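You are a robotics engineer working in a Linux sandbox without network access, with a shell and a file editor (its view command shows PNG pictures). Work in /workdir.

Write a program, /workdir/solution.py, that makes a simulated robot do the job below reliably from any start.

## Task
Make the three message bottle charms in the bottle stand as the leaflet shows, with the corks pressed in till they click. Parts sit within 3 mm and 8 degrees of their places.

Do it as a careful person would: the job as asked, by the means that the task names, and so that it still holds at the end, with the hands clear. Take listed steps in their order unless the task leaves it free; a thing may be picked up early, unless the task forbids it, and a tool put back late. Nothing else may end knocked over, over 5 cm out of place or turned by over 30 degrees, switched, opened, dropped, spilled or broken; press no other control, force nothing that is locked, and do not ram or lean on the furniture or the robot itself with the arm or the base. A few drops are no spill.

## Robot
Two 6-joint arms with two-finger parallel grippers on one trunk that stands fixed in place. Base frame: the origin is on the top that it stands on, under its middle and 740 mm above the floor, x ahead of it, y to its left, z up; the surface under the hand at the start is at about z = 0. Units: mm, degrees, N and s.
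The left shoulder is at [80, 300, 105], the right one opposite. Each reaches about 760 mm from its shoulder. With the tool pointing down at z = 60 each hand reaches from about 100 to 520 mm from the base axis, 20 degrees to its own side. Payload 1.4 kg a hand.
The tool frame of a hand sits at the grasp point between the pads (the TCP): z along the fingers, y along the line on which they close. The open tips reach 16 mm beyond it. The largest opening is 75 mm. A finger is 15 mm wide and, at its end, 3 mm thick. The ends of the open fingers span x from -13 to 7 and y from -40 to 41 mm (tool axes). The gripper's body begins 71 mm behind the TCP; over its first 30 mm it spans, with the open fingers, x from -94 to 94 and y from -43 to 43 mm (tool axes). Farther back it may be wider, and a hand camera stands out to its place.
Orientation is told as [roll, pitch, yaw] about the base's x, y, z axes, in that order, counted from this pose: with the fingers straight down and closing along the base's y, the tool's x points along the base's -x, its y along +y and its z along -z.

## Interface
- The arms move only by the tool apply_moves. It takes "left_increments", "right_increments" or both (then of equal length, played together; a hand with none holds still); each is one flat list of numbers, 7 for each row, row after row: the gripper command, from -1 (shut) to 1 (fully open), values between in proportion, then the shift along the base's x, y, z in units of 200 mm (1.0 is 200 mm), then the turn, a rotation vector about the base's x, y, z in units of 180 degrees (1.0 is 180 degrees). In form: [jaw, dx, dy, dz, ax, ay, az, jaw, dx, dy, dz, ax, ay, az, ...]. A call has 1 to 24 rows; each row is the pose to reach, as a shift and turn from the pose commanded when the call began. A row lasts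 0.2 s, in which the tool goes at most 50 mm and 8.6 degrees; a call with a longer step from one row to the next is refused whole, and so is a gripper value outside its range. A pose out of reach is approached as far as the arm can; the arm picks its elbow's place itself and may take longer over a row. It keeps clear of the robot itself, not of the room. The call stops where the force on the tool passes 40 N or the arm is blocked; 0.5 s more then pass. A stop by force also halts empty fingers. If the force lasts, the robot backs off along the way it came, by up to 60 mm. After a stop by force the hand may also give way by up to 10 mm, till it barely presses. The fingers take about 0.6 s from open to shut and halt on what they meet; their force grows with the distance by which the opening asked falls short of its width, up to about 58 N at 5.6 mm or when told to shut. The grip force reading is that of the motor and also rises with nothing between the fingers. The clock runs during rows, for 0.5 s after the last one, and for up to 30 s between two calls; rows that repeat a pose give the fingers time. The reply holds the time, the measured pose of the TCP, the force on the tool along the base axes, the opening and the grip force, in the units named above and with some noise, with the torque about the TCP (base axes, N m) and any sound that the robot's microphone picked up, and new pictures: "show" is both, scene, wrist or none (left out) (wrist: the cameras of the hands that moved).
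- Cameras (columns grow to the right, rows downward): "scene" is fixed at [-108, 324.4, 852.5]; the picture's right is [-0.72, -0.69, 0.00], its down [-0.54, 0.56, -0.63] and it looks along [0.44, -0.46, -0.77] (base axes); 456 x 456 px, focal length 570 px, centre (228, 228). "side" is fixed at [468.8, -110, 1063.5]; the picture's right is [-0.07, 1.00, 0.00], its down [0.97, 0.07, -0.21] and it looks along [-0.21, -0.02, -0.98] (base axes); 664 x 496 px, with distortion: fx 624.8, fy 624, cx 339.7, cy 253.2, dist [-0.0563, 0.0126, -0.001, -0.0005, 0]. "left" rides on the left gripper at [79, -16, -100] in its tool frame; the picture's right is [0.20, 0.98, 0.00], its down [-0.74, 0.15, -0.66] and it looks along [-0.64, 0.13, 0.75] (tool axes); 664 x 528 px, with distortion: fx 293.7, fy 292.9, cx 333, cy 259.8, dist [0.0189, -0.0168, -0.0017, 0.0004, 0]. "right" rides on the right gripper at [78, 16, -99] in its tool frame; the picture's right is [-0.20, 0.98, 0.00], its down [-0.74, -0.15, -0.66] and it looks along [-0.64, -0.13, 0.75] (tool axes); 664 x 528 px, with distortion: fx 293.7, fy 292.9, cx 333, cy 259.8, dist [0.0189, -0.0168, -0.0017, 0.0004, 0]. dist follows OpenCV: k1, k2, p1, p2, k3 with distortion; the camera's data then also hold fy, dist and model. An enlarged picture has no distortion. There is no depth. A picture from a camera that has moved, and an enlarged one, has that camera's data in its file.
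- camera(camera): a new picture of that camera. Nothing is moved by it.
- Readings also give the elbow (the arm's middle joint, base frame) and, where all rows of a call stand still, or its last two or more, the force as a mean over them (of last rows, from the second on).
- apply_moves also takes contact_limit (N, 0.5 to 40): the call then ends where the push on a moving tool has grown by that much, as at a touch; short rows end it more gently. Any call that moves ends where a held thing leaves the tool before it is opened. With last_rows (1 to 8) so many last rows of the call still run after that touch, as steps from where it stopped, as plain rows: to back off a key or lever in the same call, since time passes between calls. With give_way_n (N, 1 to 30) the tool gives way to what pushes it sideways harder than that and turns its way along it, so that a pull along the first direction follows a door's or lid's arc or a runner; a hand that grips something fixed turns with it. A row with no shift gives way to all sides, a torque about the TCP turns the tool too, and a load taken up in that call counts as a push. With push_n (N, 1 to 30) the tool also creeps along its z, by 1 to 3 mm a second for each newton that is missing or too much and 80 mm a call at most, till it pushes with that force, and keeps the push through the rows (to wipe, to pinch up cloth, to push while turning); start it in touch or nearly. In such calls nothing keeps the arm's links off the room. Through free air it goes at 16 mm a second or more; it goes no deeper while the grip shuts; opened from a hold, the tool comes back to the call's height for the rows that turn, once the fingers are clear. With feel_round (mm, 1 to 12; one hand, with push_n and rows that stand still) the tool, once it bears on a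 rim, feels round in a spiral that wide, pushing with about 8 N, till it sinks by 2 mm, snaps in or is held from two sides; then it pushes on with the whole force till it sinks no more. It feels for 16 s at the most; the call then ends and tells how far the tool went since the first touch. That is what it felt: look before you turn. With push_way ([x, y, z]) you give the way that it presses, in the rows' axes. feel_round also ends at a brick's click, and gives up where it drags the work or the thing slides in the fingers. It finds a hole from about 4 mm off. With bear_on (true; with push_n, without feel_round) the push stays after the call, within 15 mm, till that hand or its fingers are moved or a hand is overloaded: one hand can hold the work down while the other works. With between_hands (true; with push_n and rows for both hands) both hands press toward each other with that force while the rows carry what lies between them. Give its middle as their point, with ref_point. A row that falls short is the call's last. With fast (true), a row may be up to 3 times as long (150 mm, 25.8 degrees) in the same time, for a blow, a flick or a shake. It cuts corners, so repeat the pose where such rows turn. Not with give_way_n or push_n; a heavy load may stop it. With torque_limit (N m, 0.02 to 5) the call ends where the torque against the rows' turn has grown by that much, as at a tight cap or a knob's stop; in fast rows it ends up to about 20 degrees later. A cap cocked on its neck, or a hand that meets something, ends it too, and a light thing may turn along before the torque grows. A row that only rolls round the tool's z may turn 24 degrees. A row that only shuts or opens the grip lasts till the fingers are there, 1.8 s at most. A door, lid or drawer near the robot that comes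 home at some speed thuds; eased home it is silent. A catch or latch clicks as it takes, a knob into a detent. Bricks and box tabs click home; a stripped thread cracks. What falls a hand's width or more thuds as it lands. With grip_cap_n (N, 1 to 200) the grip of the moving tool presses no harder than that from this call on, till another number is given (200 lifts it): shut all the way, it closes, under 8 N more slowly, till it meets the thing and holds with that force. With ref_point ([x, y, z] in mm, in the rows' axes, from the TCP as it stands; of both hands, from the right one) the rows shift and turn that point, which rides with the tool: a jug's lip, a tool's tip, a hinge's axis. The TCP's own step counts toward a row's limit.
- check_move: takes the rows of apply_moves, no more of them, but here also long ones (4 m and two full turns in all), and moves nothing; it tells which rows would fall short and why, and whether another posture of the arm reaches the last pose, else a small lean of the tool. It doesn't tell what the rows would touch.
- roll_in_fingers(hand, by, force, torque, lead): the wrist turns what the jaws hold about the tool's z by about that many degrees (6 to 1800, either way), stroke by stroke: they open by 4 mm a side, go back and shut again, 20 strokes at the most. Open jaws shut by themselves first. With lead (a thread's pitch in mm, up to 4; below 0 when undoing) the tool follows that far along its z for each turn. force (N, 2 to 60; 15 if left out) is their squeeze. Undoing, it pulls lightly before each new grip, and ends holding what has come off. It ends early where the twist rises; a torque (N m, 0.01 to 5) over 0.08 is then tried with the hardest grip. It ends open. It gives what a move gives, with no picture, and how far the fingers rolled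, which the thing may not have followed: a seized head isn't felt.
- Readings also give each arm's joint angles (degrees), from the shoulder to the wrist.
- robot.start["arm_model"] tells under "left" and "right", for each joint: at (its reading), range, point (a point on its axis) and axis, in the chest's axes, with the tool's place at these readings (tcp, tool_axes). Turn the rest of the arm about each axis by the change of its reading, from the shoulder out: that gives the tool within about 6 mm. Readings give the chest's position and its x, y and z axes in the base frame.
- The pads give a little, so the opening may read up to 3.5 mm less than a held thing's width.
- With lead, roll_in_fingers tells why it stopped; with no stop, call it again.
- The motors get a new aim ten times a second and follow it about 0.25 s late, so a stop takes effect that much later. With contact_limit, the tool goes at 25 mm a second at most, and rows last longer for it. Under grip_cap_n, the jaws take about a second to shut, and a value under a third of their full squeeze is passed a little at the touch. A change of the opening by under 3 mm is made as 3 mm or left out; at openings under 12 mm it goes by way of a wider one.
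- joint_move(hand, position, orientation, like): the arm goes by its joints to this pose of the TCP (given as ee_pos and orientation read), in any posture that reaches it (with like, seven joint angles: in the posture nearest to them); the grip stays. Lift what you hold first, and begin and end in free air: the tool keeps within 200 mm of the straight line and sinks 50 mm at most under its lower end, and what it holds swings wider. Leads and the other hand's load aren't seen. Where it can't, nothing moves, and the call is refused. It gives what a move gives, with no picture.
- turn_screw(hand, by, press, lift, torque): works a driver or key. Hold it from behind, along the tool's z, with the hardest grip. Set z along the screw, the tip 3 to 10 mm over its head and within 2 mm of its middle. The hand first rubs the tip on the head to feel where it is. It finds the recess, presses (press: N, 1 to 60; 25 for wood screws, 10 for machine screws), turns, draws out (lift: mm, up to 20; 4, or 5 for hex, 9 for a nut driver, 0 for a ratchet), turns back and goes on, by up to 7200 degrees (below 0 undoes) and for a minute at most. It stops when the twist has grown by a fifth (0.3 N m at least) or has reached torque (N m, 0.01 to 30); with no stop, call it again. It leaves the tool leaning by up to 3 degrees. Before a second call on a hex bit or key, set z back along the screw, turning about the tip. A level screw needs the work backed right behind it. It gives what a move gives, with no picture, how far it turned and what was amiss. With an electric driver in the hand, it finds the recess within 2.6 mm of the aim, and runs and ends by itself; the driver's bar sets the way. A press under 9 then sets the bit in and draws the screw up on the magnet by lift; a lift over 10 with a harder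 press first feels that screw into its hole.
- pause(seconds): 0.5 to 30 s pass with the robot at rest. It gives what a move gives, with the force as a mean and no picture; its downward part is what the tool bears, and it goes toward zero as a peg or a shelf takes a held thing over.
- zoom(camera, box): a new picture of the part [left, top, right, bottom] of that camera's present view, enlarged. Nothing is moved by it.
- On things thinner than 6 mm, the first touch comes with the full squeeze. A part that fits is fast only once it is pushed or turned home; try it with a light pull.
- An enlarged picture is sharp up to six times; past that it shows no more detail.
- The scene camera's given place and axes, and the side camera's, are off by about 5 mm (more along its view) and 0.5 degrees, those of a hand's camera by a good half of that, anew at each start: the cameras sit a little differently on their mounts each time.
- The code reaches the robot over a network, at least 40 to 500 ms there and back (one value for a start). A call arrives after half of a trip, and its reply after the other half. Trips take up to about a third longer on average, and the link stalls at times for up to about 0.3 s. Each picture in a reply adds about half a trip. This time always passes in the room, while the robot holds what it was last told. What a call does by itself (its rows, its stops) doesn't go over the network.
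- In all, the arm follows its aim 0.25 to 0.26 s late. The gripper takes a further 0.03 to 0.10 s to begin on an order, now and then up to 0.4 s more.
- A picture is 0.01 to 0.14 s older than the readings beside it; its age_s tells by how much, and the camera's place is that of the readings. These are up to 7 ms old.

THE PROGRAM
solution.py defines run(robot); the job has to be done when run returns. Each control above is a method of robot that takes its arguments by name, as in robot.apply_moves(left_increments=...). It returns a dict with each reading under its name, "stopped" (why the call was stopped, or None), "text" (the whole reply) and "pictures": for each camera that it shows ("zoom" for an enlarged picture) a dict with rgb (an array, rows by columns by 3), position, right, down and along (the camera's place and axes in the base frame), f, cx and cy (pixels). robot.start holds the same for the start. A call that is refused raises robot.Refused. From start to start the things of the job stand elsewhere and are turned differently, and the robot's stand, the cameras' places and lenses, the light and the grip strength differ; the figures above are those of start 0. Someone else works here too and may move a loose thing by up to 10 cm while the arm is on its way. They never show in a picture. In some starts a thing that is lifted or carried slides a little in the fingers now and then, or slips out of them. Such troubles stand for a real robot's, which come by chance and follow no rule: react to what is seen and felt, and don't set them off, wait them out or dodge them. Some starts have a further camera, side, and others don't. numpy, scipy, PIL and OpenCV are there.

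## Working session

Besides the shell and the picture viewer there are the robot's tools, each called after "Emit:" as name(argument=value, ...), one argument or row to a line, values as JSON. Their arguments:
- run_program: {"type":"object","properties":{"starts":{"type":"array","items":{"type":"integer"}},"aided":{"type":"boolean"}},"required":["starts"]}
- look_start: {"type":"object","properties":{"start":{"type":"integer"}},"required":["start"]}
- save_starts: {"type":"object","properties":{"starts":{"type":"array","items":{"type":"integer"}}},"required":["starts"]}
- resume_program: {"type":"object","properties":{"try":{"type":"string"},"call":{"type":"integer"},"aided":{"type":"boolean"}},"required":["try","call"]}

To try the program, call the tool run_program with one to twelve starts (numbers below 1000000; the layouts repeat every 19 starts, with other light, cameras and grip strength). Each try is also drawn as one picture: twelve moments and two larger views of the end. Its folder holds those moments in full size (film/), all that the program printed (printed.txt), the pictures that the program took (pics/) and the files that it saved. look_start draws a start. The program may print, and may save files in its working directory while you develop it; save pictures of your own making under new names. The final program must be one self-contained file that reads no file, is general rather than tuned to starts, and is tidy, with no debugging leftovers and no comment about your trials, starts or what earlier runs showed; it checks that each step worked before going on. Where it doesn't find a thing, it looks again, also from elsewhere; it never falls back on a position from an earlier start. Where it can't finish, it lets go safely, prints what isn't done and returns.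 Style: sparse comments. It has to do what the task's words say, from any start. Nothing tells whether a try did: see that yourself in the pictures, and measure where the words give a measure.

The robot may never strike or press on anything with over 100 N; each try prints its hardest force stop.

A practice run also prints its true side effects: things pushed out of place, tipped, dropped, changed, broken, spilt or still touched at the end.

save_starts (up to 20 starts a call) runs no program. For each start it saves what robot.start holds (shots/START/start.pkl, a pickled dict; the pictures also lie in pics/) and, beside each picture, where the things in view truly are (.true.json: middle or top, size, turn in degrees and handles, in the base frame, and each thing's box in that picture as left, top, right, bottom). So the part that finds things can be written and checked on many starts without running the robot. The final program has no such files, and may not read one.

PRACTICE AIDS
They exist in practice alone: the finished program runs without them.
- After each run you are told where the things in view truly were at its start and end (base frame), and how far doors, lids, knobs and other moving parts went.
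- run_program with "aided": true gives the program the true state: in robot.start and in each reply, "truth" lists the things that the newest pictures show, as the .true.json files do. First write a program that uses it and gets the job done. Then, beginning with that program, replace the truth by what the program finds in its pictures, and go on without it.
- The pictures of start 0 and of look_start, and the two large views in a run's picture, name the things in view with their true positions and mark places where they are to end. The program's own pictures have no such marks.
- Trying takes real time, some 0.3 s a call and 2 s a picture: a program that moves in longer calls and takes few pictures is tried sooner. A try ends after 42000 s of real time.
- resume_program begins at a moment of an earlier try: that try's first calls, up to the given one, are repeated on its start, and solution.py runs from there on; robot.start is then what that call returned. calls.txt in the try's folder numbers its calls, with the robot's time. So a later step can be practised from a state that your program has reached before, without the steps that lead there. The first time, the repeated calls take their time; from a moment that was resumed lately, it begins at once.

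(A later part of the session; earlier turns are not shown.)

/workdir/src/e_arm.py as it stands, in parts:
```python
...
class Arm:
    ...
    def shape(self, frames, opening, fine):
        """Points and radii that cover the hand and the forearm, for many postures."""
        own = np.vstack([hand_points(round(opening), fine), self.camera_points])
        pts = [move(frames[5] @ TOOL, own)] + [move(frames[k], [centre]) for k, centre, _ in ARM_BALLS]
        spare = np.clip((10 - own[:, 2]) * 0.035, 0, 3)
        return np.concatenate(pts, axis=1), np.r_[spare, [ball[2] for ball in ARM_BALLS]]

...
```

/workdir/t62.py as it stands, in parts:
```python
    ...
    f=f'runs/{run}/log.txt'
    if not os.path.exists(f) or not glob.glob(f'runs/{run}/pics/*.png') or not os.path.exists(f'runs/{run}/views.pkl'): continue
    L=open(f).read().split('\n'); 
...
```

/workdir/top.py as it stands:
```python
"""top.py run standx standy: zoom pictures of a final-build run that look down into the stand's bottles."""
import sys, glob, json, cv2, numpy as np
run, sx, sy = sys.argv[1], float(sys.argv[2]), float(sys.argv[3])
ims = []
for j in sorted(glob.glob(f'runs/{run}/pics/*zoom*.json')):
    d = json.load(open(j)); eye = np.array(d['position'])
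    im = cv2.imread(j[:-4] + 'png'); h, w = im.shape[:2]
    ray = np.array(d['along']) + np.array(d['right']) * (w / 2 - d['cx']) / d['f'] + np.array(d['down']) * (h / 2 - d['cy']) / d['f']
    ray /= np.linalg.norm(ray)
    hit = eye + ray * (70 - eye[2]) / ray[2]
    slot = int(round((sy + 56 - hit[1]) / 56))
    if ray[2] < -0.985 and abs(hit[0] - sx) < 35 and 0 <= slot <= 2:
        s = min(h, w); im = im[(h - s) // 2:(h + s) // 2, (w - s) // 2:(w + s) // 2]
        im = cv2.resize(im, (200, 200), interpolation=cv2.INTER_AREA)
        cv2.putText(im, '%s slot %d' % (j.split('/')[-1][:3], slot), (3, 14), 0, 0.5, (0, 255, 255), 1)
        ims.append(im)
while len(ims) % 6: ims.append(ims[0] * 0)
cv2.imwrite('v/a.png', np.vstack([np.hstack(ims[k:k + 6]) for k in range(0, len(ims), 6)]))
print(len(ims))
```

```bash
cd /workdir && cat src/d_parts.py
```

```text
# ---------------------------------------------------------------- parts

# Colours as (log red/green, log green/blue), with the felt taken as neutral.
CHROMA = {"pink": (0.46, -0.11), "yellow": (0.18, 0.95), "teal": (-0.8, 0.01), "blue": (-0.37, -0.5),
          "green": (-0.52, 0.58), "red": (1.08, 0.12), "purple": (0.4, -0.6)}
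PEARLS, SCROLLS = ("pink", "yellow", "teal"), ("blue", "green", "red")
WOOD = np.array([0.175, 0.32])
# How glassy a tint is: glass makes wood and felt a little greener, and the pink fabric paler.
GLASS = ((-0.3, 0.07, 0.15, 0.26, 0.38), (6, -1.4, 1.5, 1.5, -1.2))

# Convex solids of revolution as (z, radius) pairs; z points to the end that belongs on top.
TUBE, BORE, COLLAR = ((-29, 8.3), (-27.5, 9.75), (24, 9.75)), ((-26, 7.5), (24, 7.5)), ((24, 10), (29, 10))
HEAD, SHANK = ((-6, 9.75), (5, 9.75), (6, 8.8)), ((-14, 6.2), (-12, 7.25), (-6, 7.25))
EYELET, EYELET_Z, EYELET_RADIUS = ((6, 1.5), (8, 3.6), (11, 3.6), (13.2, 1.5)), 9.5, 3.0
ROLL, BAND = ((-15, 5.5), (-14.5, 6), (14.5, 6), (15, 5.5)), ((-7, 6.15), (7, 6.15))
BALL = tuple((6.5 * math.sin(a), 6.5 * math.cos(a)) for a in np.linspace(-1.5, 1.5, 17))
SOLIDS = {"bottle": [TUBE, COLLAR], "cork": [HEAD, SHANK, EYELET], "scroll": [ROLL], "pearl": [BALL]}

# Edges to look for: (sort, solid or circle, solids that hide it, spacing, weights of colour, light and any contrast).
EDGES = {
    "bottle": [("outline", BORE, [COLLAR], 3.0, (1.2, 0, 0.15)), ("outline", TUBE, [COLLAR], 4.0, (0.4, 0, 0.8)),
               ("outline", COLLAR, [BORE], 1.5, (0, 0, 1.0)), ("band", (24, 10, -1), [], 1.5, (-0.5, 0, 0.8)),
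               ("face", (29, 10.05, 1), [], 1.5, (0, 2.0, 0.3)), ("face", (29, 8.5, 1), [], 1.5, (0, -2.0, 0.3)),
               ("inner", (24, 8.5, -1), [], 1.5, (0, 0, 1.0))],
    "cork": [("outline", HEAD, [SHANK], 1.2, (1.2, 0, 0.25)), ("outline", SHANK, [HEAD], 1.2, (1.2, 0, 0.25))],
    "scroll": [("sides", BAND, [], 1.0, (1.5, 0, 0)), ("band", (-7, 6.15, -1), [], 1.0, (1.5, 0, 0)),
               ("band", (7, 6.15, 1), [], 1.0, (1.5, 0, 0)), ("outline", ROLL, [BAND], 1.5, (0, 0, 0.8))],
    "pearl": [("outline", BALL, [], 0.6, (1.2, 0, 0.2))],
}
# By how many mm the edges seem to lie outside the true ones, and how much that varies.
BLOOM = {"bottle": (0.05, 0.03), "cork": (0.06, 0.03), "scroll": (0.0, 0.03), "pearl": (-0.1, 0.2)}


def ramp(x, zero, one):
    return np.clip((x - zero) / (one - zero), 0, 1)


def shades(rgb, gains, name):
    """Light, colour along the line from felt to wood, and colour across it; under glare only strong colours count."""
    r, g, b = np.moveaxis(np.log(np.maximum(rgb * gains, 0) + 4), -1, 0)
    across = (r - g - (g - b) * WOOD[0] / WOOD[1]) * (1 if name in CHROMA else ramp(rgb.max(-1), 253, 243))
    return np.stack([b, g - b, across], axis=-1).astype(np.float32)


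def likeness(shade, name):
    """How much each pixel has of a material's or a colour's look, from 0 to 1."""
    along, across = shade[..., 1], shade[..., 2]
    if name == "cork":
        return (ramp(across + 0.12 * np.minimum(along, 0.45), 0.055, 0.11)
                * ramp(along, 0.1, 0.35) * ramp(across, 0.25, 0.17))
    if name == "bottle":
        return (ramp(across, 0.02, -0.07) * ramp(across, -0.2, -0.13)
                + ramp(across, 0.45, 0.25) * ramp(across, 0.1, 0.17))
    if name == "brass":
        return ramp(across, -0.02, -0.12) * ramp(along, 0.35, 0.55)
    seen = np.stack([across + along * WOOD[0] / WOOD[1], along], axis=-1)
    want = np.array(CHROMA[name])
    share = seen @ want / (want @ want)
    astray = norm(seen - share[..., None] * want) / norm(want)
    return (ramp(share, *((0.42, 0.75) if name == "yellow" else (0.2, 0.65))) * ramp(astray, 0.45, 0.25)
            * ramp(share, 2.0, 1.6) * (ramp(across, -0.08, -0.18) if name == "yellow" else 1))


class Patch(View):
    """The part of a view round a point, looked at squarely and at a set number of pixels per mm."""

    def __init__(self, view, point, half, scale):
        away = norm(point - view.eye)
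        n = int(half * scale)
        R = Rotation.align_vectors([point - view.eye], [view.T[:3, 2]])[0].as_matrix() @ view.T[:3, :3]
        self.T, self.scale, self.f = pose(R, view.eye), scale, away * scale
        self.c, self.size = np.array([n, n], float), np.array([2 * n + 1] * 2)
        self.grain = away / view.f
        H = np.array([[view.f, 0, view.c[0]], [0, view.f, view.c[1]], [0, 0, 1]]) @ view.T[:3, :3].T @ R
        H = H @ np.array([[1, 0, -n], [0, 1, -n], [0, 0, self.f]])
        shrink = 0.4 / (self.grain * scale)
        rgb = cv2.GaussianBlur(view.rgb, (0, 0), shrink) if shrink > 0.6 else view.rgb
        flags = dict(dsize=tuple(self.size.tolist()), flags=cv2.INTER_LINEAR | cv2.WARP_INVERSE_MAP)
        self.rgb = cv2.warpPerspective(rgb, H, borderMode=cv2.BORDER_REPLICATE, **flags)
        self.free = cv2.warpPerspective(view.free, H, **flags)
        self.gains = view.gains

    def shade(self, blur, name=None):
        return shades(cv2.GaussianBlur(self.rgb, (0, 0), blur * self.scale), self.gains, name)

    def layers(self, name, blur):
        shade = self.shade(blur, name)
        own = np.interp(shade[..., 2], *GLASS) if name == "bottle" else likeness(shade, name)
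        return np.dstack([shade, own]).astype(np.float32)


@functools.lru_cache(None)
def rings(solid, step=7.5):
    return np.vstack([bearing(np.arange(0, 360, step)) * r + EZ * z for z, r in solid])


def silhouette(view, T, solid):
    """The corners of a solid's outline, in its own frame and in the picture."""
    own = rings(solid)
    uv = view.pixels(move(T, own))
    order = cv2.convexHull(uv.astype(np.float32), returnPoints=False)[:, 0]
    return own[order], uv[order]


def region(patch, T, solids, grow=0.0):
    """Mask of some solids, grown by some mm."""
    mask = np.zeros(patch.size[::-1], np.uint8)
    for solid in solids:
        cv2.fillConvexPoly(mask, np.round(silhouette(patch, T, solid)[1] * 16).astype(np.int32), 1, cv2.LINE_8, 4)
    n = 2 * int(abs(grow) * patch.scale + 0.5) + 1
    return (cv2.dilate if grow > 0 else cv2.erode)(mask, cv2.getStructuringElement(cv2.MORPH_ELLIPSE, (n, n))) > 0


def edge_points(patch, T, sort, shape, spacing):
    """Points on one edge in the part's frame and in the picture, with their outward normals there."""
    if sort in ("outline", "sides"):
        own, uv = (np.vstack([a, a[:1]]) for a in silhouette(patch, T, shape))
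        run = np.r_[0, np.cumsum(norm(np.diff(uv, axis=0)))]
        at = np.linspace(0, run[-1], int(run[-1] / patch.scale / spacing), endpoint=False) + 0.01
        k = np.searchsorted(run, at) - 1
        if sort == "sides":
            at, k = (a[own[k, 2] != own[k + 1, 2]] for a in (at, k))
        t = ((at - run[k]) / (run[k + 1] - run[k]))[:, None]
        n = unit(uv[k + 1] - uv[k])[:, ::-1] * (1, -1)
        return own[k] * (1 - t) + own[k + 1] * t, uv[k] * (1 - t) + uv[k + 1] * t, n
    z, r, up = shape
    out = bearing(np.arange(0, 360, math.degrees(spacing / r)))
    sight = unit(move(inv(T), patch.eye) - out * r - EZ * z)
    facing = (sight * out).sum(1)
    out = out[{"band": facing > 0.15, "face": sight[:, 2] * up > 0.25,
               "inner": (facing < -0.3) & (sight[:, 2] > 0.4)}[sort]]
    own, away = out * r + EZ * z, out if sort == "face" else EZ * up
    return (own, *image_normals(patch, move(T, own), np.cross(EZ, out) @ T[:3, :3].T, away @ T[:3, :3].T))


def part_edges(patch, T, kind, shaded=False):
    """All edges of a kind of part: own points, pixels, normals and weights."""
    rows = []
    for sort, shape, covers, spacing, weights in EDGES[kind]:
        own, uv, n = edge_points(patch, T, sort, shape, min(spacing, 2.0) if shaded else spacing)
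        if shaded or (sort == "face" and T[2, 2] < 0.6):
            weights = (0, 0, 1.0) if weights[1] else (0.4, 0, 1.0) if kind == "pearl" else weights
        keep = np.ones(len(uv), bool)
        for cover in covers:
            corners = silhouette(patch, T, cover)[1]
            sides = unit(np.roll(corners, -1, axis=0) - corners)[:, ::-1] * (1, -1)
            keep &= (uv @ sides.T - (corners * sides).sum(1)).max(1) > 0.3 * patch.scale
        rows.append(np.hstack([own, uv, n, np.broadcast_to(weights, own.shape)])[keep])
    return np.split(np.vstack(rows), [3, 5, 7], axis=1)


def edge_strength(layers, uv, n, weights, width):
    """How well the picture steps as expected at uv, which may have a further axis of places to try."""
    step = sample(layers, uv - n[:, None] * width) - sample(layers, uv + n[:, None] * width)
    contrast = np.sqrt((step[..., 0] / 0.3) ** 2 + (step[..., 1] / 0.13) ** 2 + (step[..., 2] / 0.12) ** 2)
    own, light, any_ = weights.T[..., None]
    return own * np.tanh(step[..., 3] / 1.5) * 1.6 + light * step[..., 0] + any_ * 1.5 * np.tanh(contrast / 1.5)


def along_axis(axis, like=np.eye(3)):
    """The frame like a given one whose z is the axis."""
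    return Rotation.align_vectors([axis], [like[:, 2]])[0].as_matrix() @ like


def spread(mm, degrees):
    return np.diag(np.square(np.r_[np.broadcast_to(mm, 3), np.broadcast_to(degrees, 3)]).astype(float))


def shifted(T, six):
    return pose(rot(six[3:]) @ T[:3, :3], T[:3, 3] + six[:3])


class Part:
    """A loose part with its pose T, and that pose's covariance P."""

    def __init__(self, kind, colour, T, P=None):
        self.kind, self.colour, self.T = kind, colour, T
        self.P = spread(2, 5) if P is None else P
        self.score, self.home, self.view, self.shaded = 0.0, None, None, False
        self.sure, self.tries = False, 0

    def __str__(self):
        return f"{self.colour} {self.kind}" if self.colour else self.kind

    @property
    def place(self):
        return self.T[:3, 3]

    @property
    def axis(self):
        return self.T[:3, 2]

    @property
    def radius(self):
        return max(r for _, r in SOLIDS[self.kind][0])

    @property
    def reach(self):
        return max(math.hypot(*pair) for solid in SOLIDS[self.kind] for pair in solid)

    @property
    def look(self):
        return self.colour or self.kind

    def points(self):
        """Points on the surface, in the part's own frame."""
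        return np.vstack([rings(solid[::len(solid) // 5 + 1], 30) for solid in SOLIDS[self.kind]]
                         + [rings(((0, self.radius),), 30)])

    def width(self, grasp):
        """The size between the pads, with the part at a pose in the tool's frame."""
        return self.depth(EZ) + self.depth(-EZ) if abs(grasp[1, 2]) > 0.7 else 2 * self.radius

    def depth(self, axis):
        """How far the part reaches below its middle with its axis so."""
        return max(r * norm(axis[:2]) - z * axis[2] for solid in SOLIDS[self.kind] for z, r in solid)

    def distance(self, pts):
        own = move(inv(self.T), pts)
        if self.kind == "pearl":
            return norm(own) - self.radius
        d = np.array([[norm(own[..., :2]) - max(r for _, r in solid),
                       np.maximum(solid[0][0] - own[..., 2], own[..., 2] - solid[-1][0])]
                      for solid in SOLIDS[self.kind]])
        return (np.hypot(*np.maximum(d, 0).swapaxes(0, 1)) + np.minimum(d.max(1), 0)).min(0)

    def slide(self, view, poses, reach):
        """Slides the part's edges over a view, for each of some poses; gives the best scores and places."""
        middle = np.mean([T[:3, 3] for T in poses], axis=0)
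        patch = Patch(view, middle, self.reach + reach + max(norm(T[:3, 3] - middle) for T in poses) + 8, 2.5)
        layers, scores, places = patch.layers(self.look, 0.6), [], []
        offsets = grid(*[np.arange(-int(reach), int(reach) + 0.5)] * 2)
        offsets = offsets[norm(offsets) <= reach + 0.5]
        for T in poses:
            _, uv, n, weights = part_edges(patch, T, self.kind, self.shaded)
            keep = slice(None, None, len(uv) // 80 + 1)
            tried = uv[keep, None] + offsets * patch.scale
            seen = patch.sees(tried)
            score = (np.tanh(edge_strength(layers, tried, n[keep], weights[keep], patch.scale)) * seen).sum(0)
            score = score / (0.7 * seen.sum(0) + 0.3 * len(seen) + 1e-6)
            scores.append(score.max())
            aside = patch.T[:3, :2] @ offsets[score.argmax()]
            places.append(T[:3, 3] + aside * norm(T[:3, 3] - view.eye) / norm(middle - view.eye))
        return np.array(scores), np.array(places)

    def agreement(self, view, T):
        return self.slide(view, [T], 1)[0][0]

    def evidence(self, view, poses, qualities):
        """What speaks for each of some poses; a bottle seen end on has fewer edges to its credit."""
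        gains = np.asarray(qualities) - 0.25
        if self.kind != "bottle":
            return gains
        patch = Patch(view, poses[0][:3, 3], 4, 2.5)
        body = np.array([(part_edges(patch, T, self.kind)[0][:, 2] < 23).sum() for T in poses])
        return gains * (50 + body) / 120

    def fit(self, view, prior, P, start=None):
        """Fits the edges closely; gives the share that matched, the pose and its covariance."""
        start = prior if start is None else start
        patch = Patch(view, start[:3, 3], self.reach + 9, 7.0)
        x = np.r_[start[:3, 3] - prior[:3, 3], rotvec(start[:3, :3] @ prior[:3, :3].T), 0.0]
        bloom, doubt = BLOOM[self.kind]
        information = np.linalg.inv(np.block([[P, np.zeros((6, 1))],
                                              [np.zeros((1, 6)), (doubt + 0.6 * patch.grain) ** 2]]))
        finest, share, H = max(0.28, 1.3 * patch.grain), 0.0, information
        for reach, width in ((1.8, max(0.6, finest)), (1.0, max(0.45, finest)), (0.6, finest)):
            layers = patch.layers(self.look, 0.55 * width)
            steps = np.linspace(-1, 1, 15) * (reach + width / 2)
            for _ in range(3):
                T = shifted(prior, x[:6])
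                own, uv, n, weights = part_edges(patch, T, self.kind, self.shaded)
                line = uv[:, None] + n[:, None] * steps[:, None] * patch.scale
                seen = patch.sees(line).all(1)
                if seen.sum() < 12:
                    return 0.0, prior, P
                strength = sum(edge_strength(layers, line + d * n[:, None, ::-1] * (1, -1), n, weights,
                                             width * patch.scale)
                               for d in (-2.5, 0, 2.5)) / 3
                r, height = peak(strength * (1 - 0.3 * (steps / steps[-1]) ** 2), steps)
                r, trust = r - x[6] - bloom, ramp(height, 0.15, 0.6) * seen
                J = slope(lambda d: (patch.pixels(move(shifted(T, d), own)) * n).sum(1) / patch.scale, np.zeros(6))[1]
                J = np.column_stack([J, np.ones(len(J))])
                w = trust / (1 + (r / (0.3 * reach)) ** 2) / (0.2 + patch.grain) ** 2
                H = J.T @ (J * w[:, None]) + information
                x = x + np.linalg.solve(H, J.T @ (w * r) - information @ x)
                if not norm(prior[:3, 3] + x[:3] - start[:3, 3]) < 30:
                    return 0.0, prior, P
                share = (trust * (np.abs(r) < 0.2 + 0.6 * patch.grain)).sum() / (0.8 * seen.sum() + 0.2 * len(seen))
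        return share, shifted(prior, x[:6]), np.linalg.inv(H)[:6, :6]

    def colouring(self, view, T):
        """How much of the part's face has its colour, and how mottled it is."""
        patch = Patch(view, T[:3, 3], self.reach + 4, 3.0)
        near_end = ((7, 6), (15, 6)) if (view.eye - T[:3, 3]) @ T[:3, 2] > 0 else ((-15, 6), (-7, 6))
        shown, hiding = {"bottle": ([BORE], [COLLAR]), "cork": ([HEAD, SHANK], []),
                         "scroll": ([BAND], [near_end]), "pearl": ([BALL], [])}[self.kind]
        margin = -1.5 if self.kind == "cork" else -0.8
        inside = region(patch, T, shown, margin) & ~region(patch, T, hiding, 0.5) & (patch.free > 0)
        if inside.sum() < 40:
            return 0.0, 0.0
        mottle = np.abs(patch.shade(0.4)[..., 0] - patch.shade(1.2)[..., 0])
        return likeness(patch.shade(0.5, self.look), self.look)[inside].mean(), np.median(mottle[inside])

    def marks(self, view, T):
        """From -1 to 1: whether a cork's eyelet or a bottle's collar shows where it should, and a pearl has no hole."""
        patch = Patch(view, T[:3, 3], self.reach + 5, 4.0)
        eye = move(inv(T), view.eye)
        if self.kind == "bottle":
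            side, shade = 10 * bearing(heading(eye) + np.arange(-60, 61, 8.0)), patch.shade(0.3)
            uv = [patch.pixels(move(T, np.vstack([side + EZ * (z + d) for d in (-1.3, 0, 1.3)]))) for z in (26.5, 20)]
            if min(patch.sees(a).mean() for a in uv) < 0.3:
                return 0.0
            if unit(eye)[2] > 0.8:
                return 1.0
            collar, glass = (np.median(sample(shade, a)[patch.sees(a)], axis=0) for a in uv)
            return ramp(collar[0] - glass[0], -0.1, 0.25) + ramp(abs(collar[1] - 0.13), 0.15, 0.06) - 1
        if self.kind == "pearl":
            light = cv2.GaussianBlur(patch.rgb.max(-1), (0, 0), 2)[region(patch, T, [BALL], -1.8) & (patch.free > 0)]
            return ramp(np.percentile(light, 5) / np.percentile(light, 70), 0.35, 0.65) - 1 if len(light) else 0.0
        if self.kind == "scroll":
            return 0.0
        brass = patch.layers("brass", 0.2)[..., 3] * patch.free
        due = region(patch, T, [EYELET], 0.7) & (patch.free > 0)
        if eye[2] < 0:
            due &= ~region(patch, T, [HEAD], -0.7)
        found, astray, area = (a.sum() / patch.scale ** 2 for a in (brass[due], brass[~due], due))
        return (min(found, 6) - min(astray, 6) - np.clip(0.25 * (area - 22) - found, 0, 6)) / 6

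    def axes(self, across=None):
        """Directions that the axis may have, within a plane if its normal is given."""
        if self.kind == "pearl":
            return EZ[None]
        level, step = (4, 7) if self.kind == "bottle" else (10, 25)
        rows = [EZ[None], -EZ[None], bearing(np.arange(0, 360, level))]
        for rise in np.radians(np.arange(step, 80, step)):
            ring = bearing(np.linspace(0, 360, int(360 / step * math.cos(rise)), endpoint=False)) * math.cos(rise)
            rows += [ring + EZ * math.sin(rise), ring - EZ * math.sin(rise)]
        axes = np.vstack(rows)
        keep = axes[:, 2] >= (0 if self.kind == "scroll" else -1)
        if across is not None:
            keep[2:] &= np.abs(axes[2:] @ unit(across)) < 0.14
        return axes[keep]

    def unlikely(self, T):
        """A toll on poses in which the part would have to lean on something."""
        rise = abs(T[2, 2])
        if self.kind == "bottle":
            return (0.08 < rise < 0.998) * (0.04 + 0.12 * rise)
        return (0.08 < rise < 0.99) * 0.04

    def refit(self, view, T, P, start):
        """Like fit, but with a quality from 0 to 1 that also counts the part's marks."""
        share, T, P = self.fit(view, T, P, start)
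        return (share + self.agreement(view, T)) / 2 + 0.1 * self.marks(view, T), T, P

    def weigh(self, view, start, prior, earlier):
        """Fits a pose in a view, with the depth from an earlier one; gives (evidence, quality, pose, covariance)."""
        quality, T, P = self.refit(view, start, prior, start)
        total = max(self.evidence(view, [T], [quality])[0], 0.05)
        if earlier is not None:
            loose = P + spread(1.0, 0.5)
            second, there, tight = self.refit(earlier, T, loose, pose(T[:3, :3], self.slide(earlier, [T], 7)[1][0]))
            total += max(self.evidence(earlier, [there], [second])[0], 0.05)
            gain = P @ np.linalg.inv(loose)
            both = shifted(T, gain @ np.r_[there[:3, 3] - T[:3, 3], rotvec(there[:3, :3] @ T[:3, :3].T)])
            if second > 0.35 and self.agreement(view, both) > self.agreement(view, T) - 0.1:
                T, P = both, P + gain @ (tight - loose) @ gain.T
        return total - self.unlikely(T), quality, T, P

    def locate(self, view, poses, reach, prior, earlier=None):
        """The best of some poses in a view, as (quality, pose, covariance)."""
        scores, places = self.slide(view, poses, reach)
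        tried, fits = [], [(-9.0, 0.0, poses[0], prior)]
        for k in np.argsort([self.unlikely(T) for T in poses] - self.evidence(view, poses, scores)):
            distinct = all(angle(poses[k][:3, 2], other) > 22 for other in tried)
            if len(tried) < 5 and distinct and scores[k] > 0.5 * scores.max():
                tried.append(poses[k][:3, 2])
                fits.append(self.weigh(view, pose(poses[k][:3, :3], places[k]), prior, earlier))
        T = max(fits, key=lambda fit: fit[0])[2]
        if self.kind == "bottle" and abs(T[2, 2]) < 0.5:
            ends = [pose(along_axis(bearing(heading(T[:3, 2]) + 180 + a)), T[:3, 3]) for a in range(-6, 7, 2)]
            scores, places = self.slide(view, ends, 5)
            fits.append(self.weigh(view, pose(ends[scores.argmax()][:3, :3], places[scores.argmax()]), prior, earlier))
        if self.kind == "bottle" and 0.88 < T[2, 2] < 0.9995:
            upright = pose(along_axis(EZ, T[:3, :3]), move(T, EZ * 29) - EZ * 29)
            fits.append(self.weigh(view, upright, spread(5, 0.7), earlier))
        return max(fits, key=lambda fit: fit[0])[1:]

    def plausible(self, view, T, quality):
        colour, mottle = self.colouring(view, T)
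        if self.kind == "bottle":
            return quality > (0.38 if colour > 0.45 else 0.6 if colour > 0.26 or T[2, 2] > 0.6 else 0.78)
        if self.kind == "cork":
            return quality > 0.45 and colour > 0.45 and mottle > 0.022
        return quality > (0.55 if self.kind == "pearl" else 0.45) and colour > 0.45 and self.marks(view, T) > -0.55

    def shows_inside(self, view):
        """Whether a pearl's colour or a scroll's spiral shows in the middle of a bottle seen from above."""
        patch = Patch(view, self.place, 3.2, 8.0)
        pearls = [colour for colour in PEARLS if likeness(patch.shade(0.3, colour), colour).mean() > 0.4]
        if self.kind == "pearl":
            return self.colour in pearls
        return not pearls and np.median(np.abs(patch.shade(0.12)[..., 0] - patch.shade(0.6)[..., 0])) > 0.02

    def eyelet(self, view):
        """A cork's pose with x in the plane of its eyelet, and how clearly that shows."""
        patch = Patch(view, move(self.T, EZ * EYELET_Z), 7, 10.0)
        brass = patch.layers("brass", 0.12)[..., 3]
        around, yaws, scores = np.radians(np.arange(0, 360, 10))[:, None], np.arange(0, 180, 1.5), []
        for yaw in yaws:
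            loop = move(self.T, EZ * EYELET_Z + EYELET_RADIUS * (np.cos(around) * bearing(yaw) + np.sin(around) * EZ))
            drawn = np.zeros(patch.size, np.float32)
            cv2.polylines(drawn, [np.round(patch.pixels(loop) * 16).astype(np.int32)], True, 1.0, 13, cv2.LINE_8, 4)
            overlap = cv2.matchTemplate(brass, drawn[15:-15, 15:-15], cv2.TM_CCORR).max()
            scores.append(2 * overlap / (drawn.sum() + brass.sum()))
        scores = np.array(scores)
        weight = np.maximum(scores - (0.85 * scores.max() + 0.15 * scores.min()), 0)
        return self.T @ pose(turn(EZ, heading(weight @ bearing(2 * yaws)) / 2)), scores.max()


# ---------------------------------------------------------------- spotting parts

def summits(image, least, apart):
    """Row and column of the local maxima, highest first."""
    top = np.argwhere((image >= cv2.dilate(image, np.ones((apart, apart)))) & (image > least))
    kept = []
    for at in top[np.argsort(-image[tuple(top.T)])][:200]:
        if all(norm(at - other) > apart * 0.7 for other in kept):
            kept.append(at)
    return kept[:12]


def pink_mask(view):
    return (likeness(shades(view.rgb, view.gains, "pink"), "pink") > 0.5).astype(np.uint8) * view.free


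def cloth_mask(view):
    """Where the floral fabric is in a wide picture."""
    count, labels, stats, _ = cv2.connectedComponentsWithStats(pink_mask(view))
    per_pixel = (view.eye[2] / view.f) ** 2
    mask = np.isin(labels, [k for k in range(1, count) if stats[k, 4] * per_pixel > 700]).astype(np.uint8)
    return cv2.morphologyEx(mask, cv2.MORPH_CLOSE, cv2.getStructuringElement(cv2.MORPH_ELLIPSE, (13, 13)))


def cloth_moved(before, after, point):
    """Whether the fabric's pattern round a point differs between two pictures from the same place."""
    span = np.arange(-70, 71.0)
    pts, seen, masks = (point * (1, 1, 0) + grid(span, span, [12])).reshape(len(span), -1, 3), True, []
    for view in (before, after):
        masks.append(sample(pink_mask(view) * cloth_mask(view), view.pixels(pts)))
        seen = seen & view.sees(view.pixels(pts))
    change = ((masks[0] != masks[1]) & seen).astype(np.uint8)
    return cv2.morphologyEx(change, cv2.MORPH_OPEN, np.ones((4, 4))).sum() > 350


class Cloth:
    """The space that the fabric may fill: what no picture has shown to be free of it."""
    LOW, STEP, SIZE = np.array([100.0, -750.0, 3.0]), 6.0, (100, 210, 13)

    def __init__(self):
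        self.cells = self.LOW + self.STEP * grid(*map(np.arange, self.SIZE))
        self.pro, self.con, self.field = np.zeros(len(self.cells)), np.zeros(len(self.cells)), None

    def carve(self, view):
        uv = view.pixels(self.cells)
        k = np.flatnonzero(view.sees(uv) & (unit(self.cells - view.eye)[:, 2] < -0.45))
        j, i = np.round(uv[k]).astype(int).T
        inside = cv2.dilate(cloth_mask(view), np.ones((3, 3)))[i, j]
        self.pro[k] += inside
        self.con[k] += 1 - inside
        self.field = None

    def distance(self, pts):
        if self.field is None:
            filled = np.cumprod((self.pro > 4 * self.con).reshape(self.SIZE), axis=2) > 0
            self.field = np.full(self.SIZE, 99.0)
            if filled.any():
                self.field = self.STEP * (ndimage.distance_transform_edt(~filled)
                                          - ndimage.distance_transform_edt(filled))
                self.field -= np.sign(self.field) * self.STEP / 2
        at = (pts - self.LOW) / self.STEP
        above = np.maximum(at[:, 2] - self.SIZE[2] + 1, 0) * self.STEP
        return ndimage.map_coordinates(self.field, at.T, order=1, mode="nearest") + above


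def bars(glass, cloth):
    """For each pixel of a picture from above, how well a lying bottle fits there, and its direction."""
    span, size = np.arange(-36, 37.0, 2), glass.shape[::-1]
    around, yaws, scores = np.dstack([*np.meshgrid(span, span), np.zeros((37, 37))]), np.arange(0, 180, 7.5), []
    glass, maybe = (cv2.resize(image.astype(np.float32), None, fx=0.5, fy=0.5, interpolation=cv2.INTER_AREA)
                    for image in (glass, glass + 0.25 * cloth))
    for yaw in yaws:
        x, y, _ = np.abs(np.moveaxis(around @ turn(EZ, yaw), -1, 0))
        bar, beside = (x < 25) & (y < 7), (x < 36) & (y < 15) & ((x > 28) | (y > 10))
        scores.append(cv2.filter2D(maybe, -1, np.float32(bar / bar.sum()))
                      - cv2.filter2D(glass, -1, np.float32(beside / beside.sum())))
    return (cv2.resize(np.max(scores, axis=0), size),
            cv2.resize(yaws[np.argmax(scores, axis=0)], size, interpolation=cv2.INTER_NEAREST))


def spot(view, looks, middle, half):
    """Places round a point of a wide picture that may show a part: (strength, look, point, direction of its length)."""
    low = np.maximum(middle[:2] - half, (90, -860))
    high = np.maximum(np.minimum(middle[:2] + half, (720, 420)), low + 80)
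    rgb, valid, pts = view.from_above(low, high, 1.0, 15.0)
    valid &= (norm(pts - view.eye) < 540) & (unit(pts - view.eye)[..., 2] < -0.52)
    shade = {bright: shades(rgb, view.gains, name) for bright, name in ((True, "pink"), (False, None))}
    cloth = sample(cv2.dilate(cloth_mask(view), np.ones((5, 5))), view.pixels(pts)) > 0
    found = []
    for look in looks:
        own = (likeness(shade[look in CHROMA], look) * (valid & ~cloth)).astype(np.float32)
        if look == "bottle":
            best, yaws = bars(own, cloth)
            found += [(best[i, j], look, pts[i, j], bearing(yaws[i, j])) for i, j in summits(best * valid, 0.3, 17)]
        else:
            blob = cv2.GaussianBlur(own, (0, 0), 3.5) - 0.5 * cv2.GaussianBlur(own, (0, 0), 12)
            found += [(blob[i, j], look, pts[i, j], None)
                      for i, j in summits(blob, 0.45 if look == "cork" else 0.22, 17)]
    if "bottle" in looks:
        rgb, valid, pts = view.from_above(low, high, 1.0, 62.0)
        light = np.log(rgb[..., 2] + 4)

        def at(offset):
            return cv2.warpAffine(light, np.c_[np.eye(2), -offset[:2]], light.shape[::-1],
                                  borderMode=cv2.BORDER_REPLICATE)

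        ring = sum(np.clip(at(9.3 * d) - np.maximum(at(6.3 * d), at(12.3 * d)), -0.1, 0.2)
                   for d in bearing(np.arange(0, 360, 22.5))) / 3.2
        ring *= valid & (norm(pts - view.eye) < 500) & (unit(pts - view.eye)[..., 2] < -0.6)
        found += [(ring[i, j] + 0.2, "bottle", pts[i, j], EZ) for i, j in summits(ring, 0.35, 17)]
    return sorted(found, key=lambda item: -item[0])
```

```bash
cd /workdir && wc -l runs/061_start715/calls.txt && ls runs/061_start715/pics | wc -l && head -5 runs/061_start715/calls.txt | cut -c1-300 && python3 top.py 061_start722 317 -197
```

```text
882 runs/061_start715/calls.txt
694
1 3.7 s apply_moves
2 9.1 s apply_moves
3 9.2 s camera
4 15.7 s apply_moves
5 15.9 s camera
18
```

View /workdir/v/a.png

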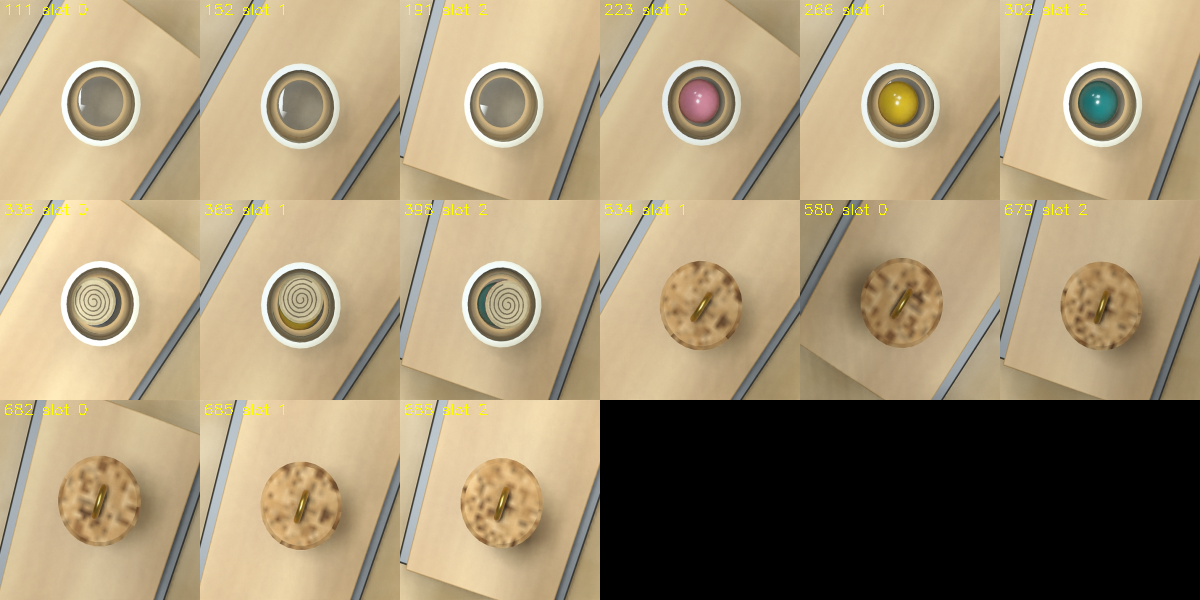

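```bash
cd /workdir && python3 top.py 061_start715 317 -197; ls runs/061_start715/pics | head -20; cat runs/061_start715/pics/300_*.json | head -50
```

```text
18
000_left.json
000_left.png
000_right.json
000_right.png
000_scene.json
000_scene.png
000_side.json
000_side.png
004_right.json
004_right.png
007_right.json
007_right.png
011_right.json
011_right.png
013_right.json
013_right.png
017_right.json
017_right.png
023_left.json
023_left.png
{"position": [332.2, -241.6, 287.9], "right": [0.7656, 0.4374, 0.4718], "down": [0.4232, -0.8948, 0.1425], "along": [0.4845, 0.0905, -0.8701], "f": 293.7, "cx": 333.0, "cy": 259.8, "fy": 292.9, "dist": [0.0189, -0.0168, -0.0017, 0.0004, 0], "model": "radial", "age_s": 0.041}
```

View /workdir/v/a.png

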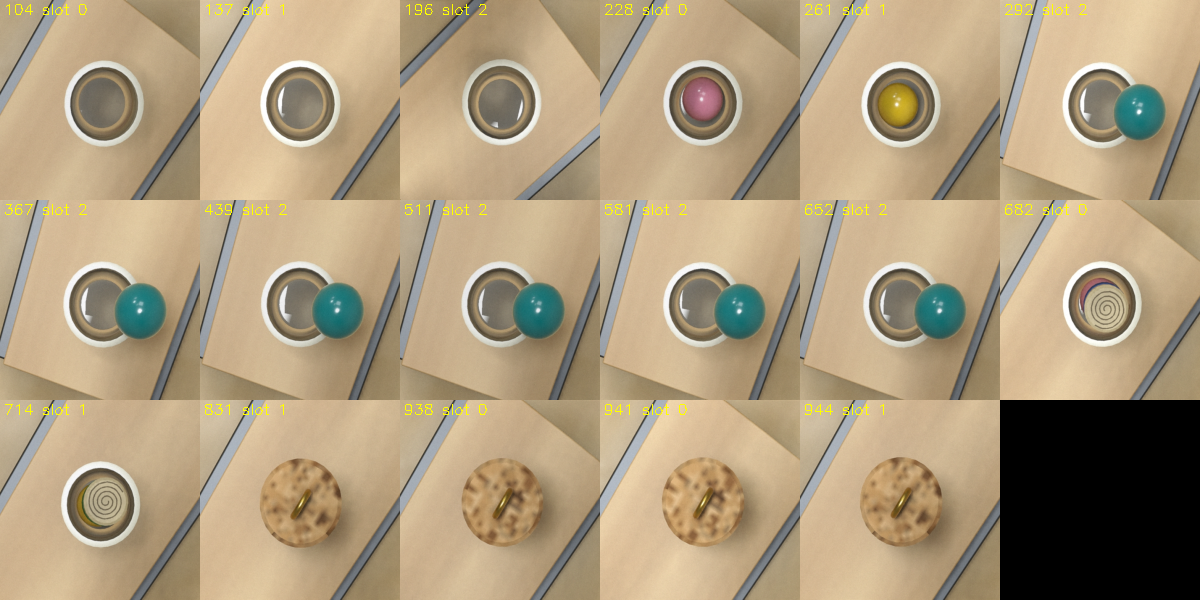

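```bash
cd /workdir && ls runs/061_start715/pics/2[6-9]*.png && cat > ps.py <<'F'
"""ps.py run cols width from to: the pictures of a final-build run as one sheet."""
import sys, glob, cv2, numpy as np
run, cols, w, a, b = sys.argv[1], *map(int, sys.argv[2:6])
ims = []
for f in sorted(glob.glob(f'runs/{run}/pics/*.png')):
    n = int(f.split('/')[-1].split('_')[0])
    if a <= n <= b:
        im = cv2.imread(f); s = min(w / im.shape[1], w * 0.8 / im.shape[0])
        im = cv2.resize(im, None, fx=s, fy=s, interpolation=cv2.INTER_AREA)
        c = np.zeros((int(w * 0.8) + 1, w, 3), np.uint8); c[:im.shape[0], :im.shape[1]] = im
        cv2.putText(c, f.split('/')[-1][:-4], (3, 14), 0, 0.5, (0, 255, 255), 1)
        ims.append(c)
while len(ims) % cols: ims.append(ims[0] * 0)
cv2.imwrite('v/a.png', np.vstack([np.hstack(ims[k:k + cols]) for k in range(0, len(ims), cols)]))
F
python3 ps.py 061_start715 4 400 268 292; sed -n 225,275p runs/061_start715/calls.txt | tr '\n' ';'
```

```text
runs/061_start715/pics/260_right.png
runs/061_start715/pics/261_zoom.png
runs/061_start715/pics/263_right.png
runs/061_start715/pics/264_zoom.png
runs/061_start715/pics/267_right.png
runs/061_start715/pics/268_zoom.png
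runs/061_start715/pics/277_right.png
runs/061_start715/pics/278_zoom.png
runs/061_start715/pics/281_right.png
runs/061_start715/pics/282_zoom.png
runs/061_start715/pics/291_right.png
runs/061_start715/pics/292_zoom.png
runs/061_start715/pics/294_right.png
runs/061_start715/pics/296_right.png
runs/061_start715/pics/298_right.png
225 349.2 s zoom;226 352.5 s apply_moves;227 352.7 s camera;228 353.1 s zoom;229 354.9 s apply_moves;230 357.0 s apply_moves;231 357.2 s camera;232 357.5 s zoom;233 359.1 s apply_moves;234 360.4 s apply_moves;235 361.4 s apply_moves;236 362.5 s apply_moves;237 364.8 s apply_moves;238 366.7 s apply_moves;239 370.6 s apply_moves;240 370.8 s camera;241 371.2 s zoom;242 372.9 s apply_moves;243 374.0 s apply_moves;244 374.2 s camera;245 374.5 s zoom;246 375.9 s apply_moves;247 377.0 s apply_moves;248 378.6 s apply_moves;249 379.8 s apply_moves;250 381.4 s apply_moves;251 383.3 s apply_moves;252 386.3 s apply_moves;253 386.5 s camera;254 386.8 s zoom;255 389.3 s apply_moves;256 389.5 s camera;257 392.3 s apply_moves;258 392.5 s camera;259 395.1 s apply_moves;260 395.3 s camera;261 397.9 s apply_moves;262 398.1 s camera;263 401.2 s apply_moves;264 401.4 s camera;265 405.1 s apply_moves;266 405.3 s camera;267 408.7 s apply_moves;268 411.6 s apply_moves;269 411.8 s camera;270 415.6 s apply_moves;271 418.6 s apply_moves;272 418.8 s camera;273 422.6 s apply_moves;274 425.8 s apply_moves;275 426.1 s camera;
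```

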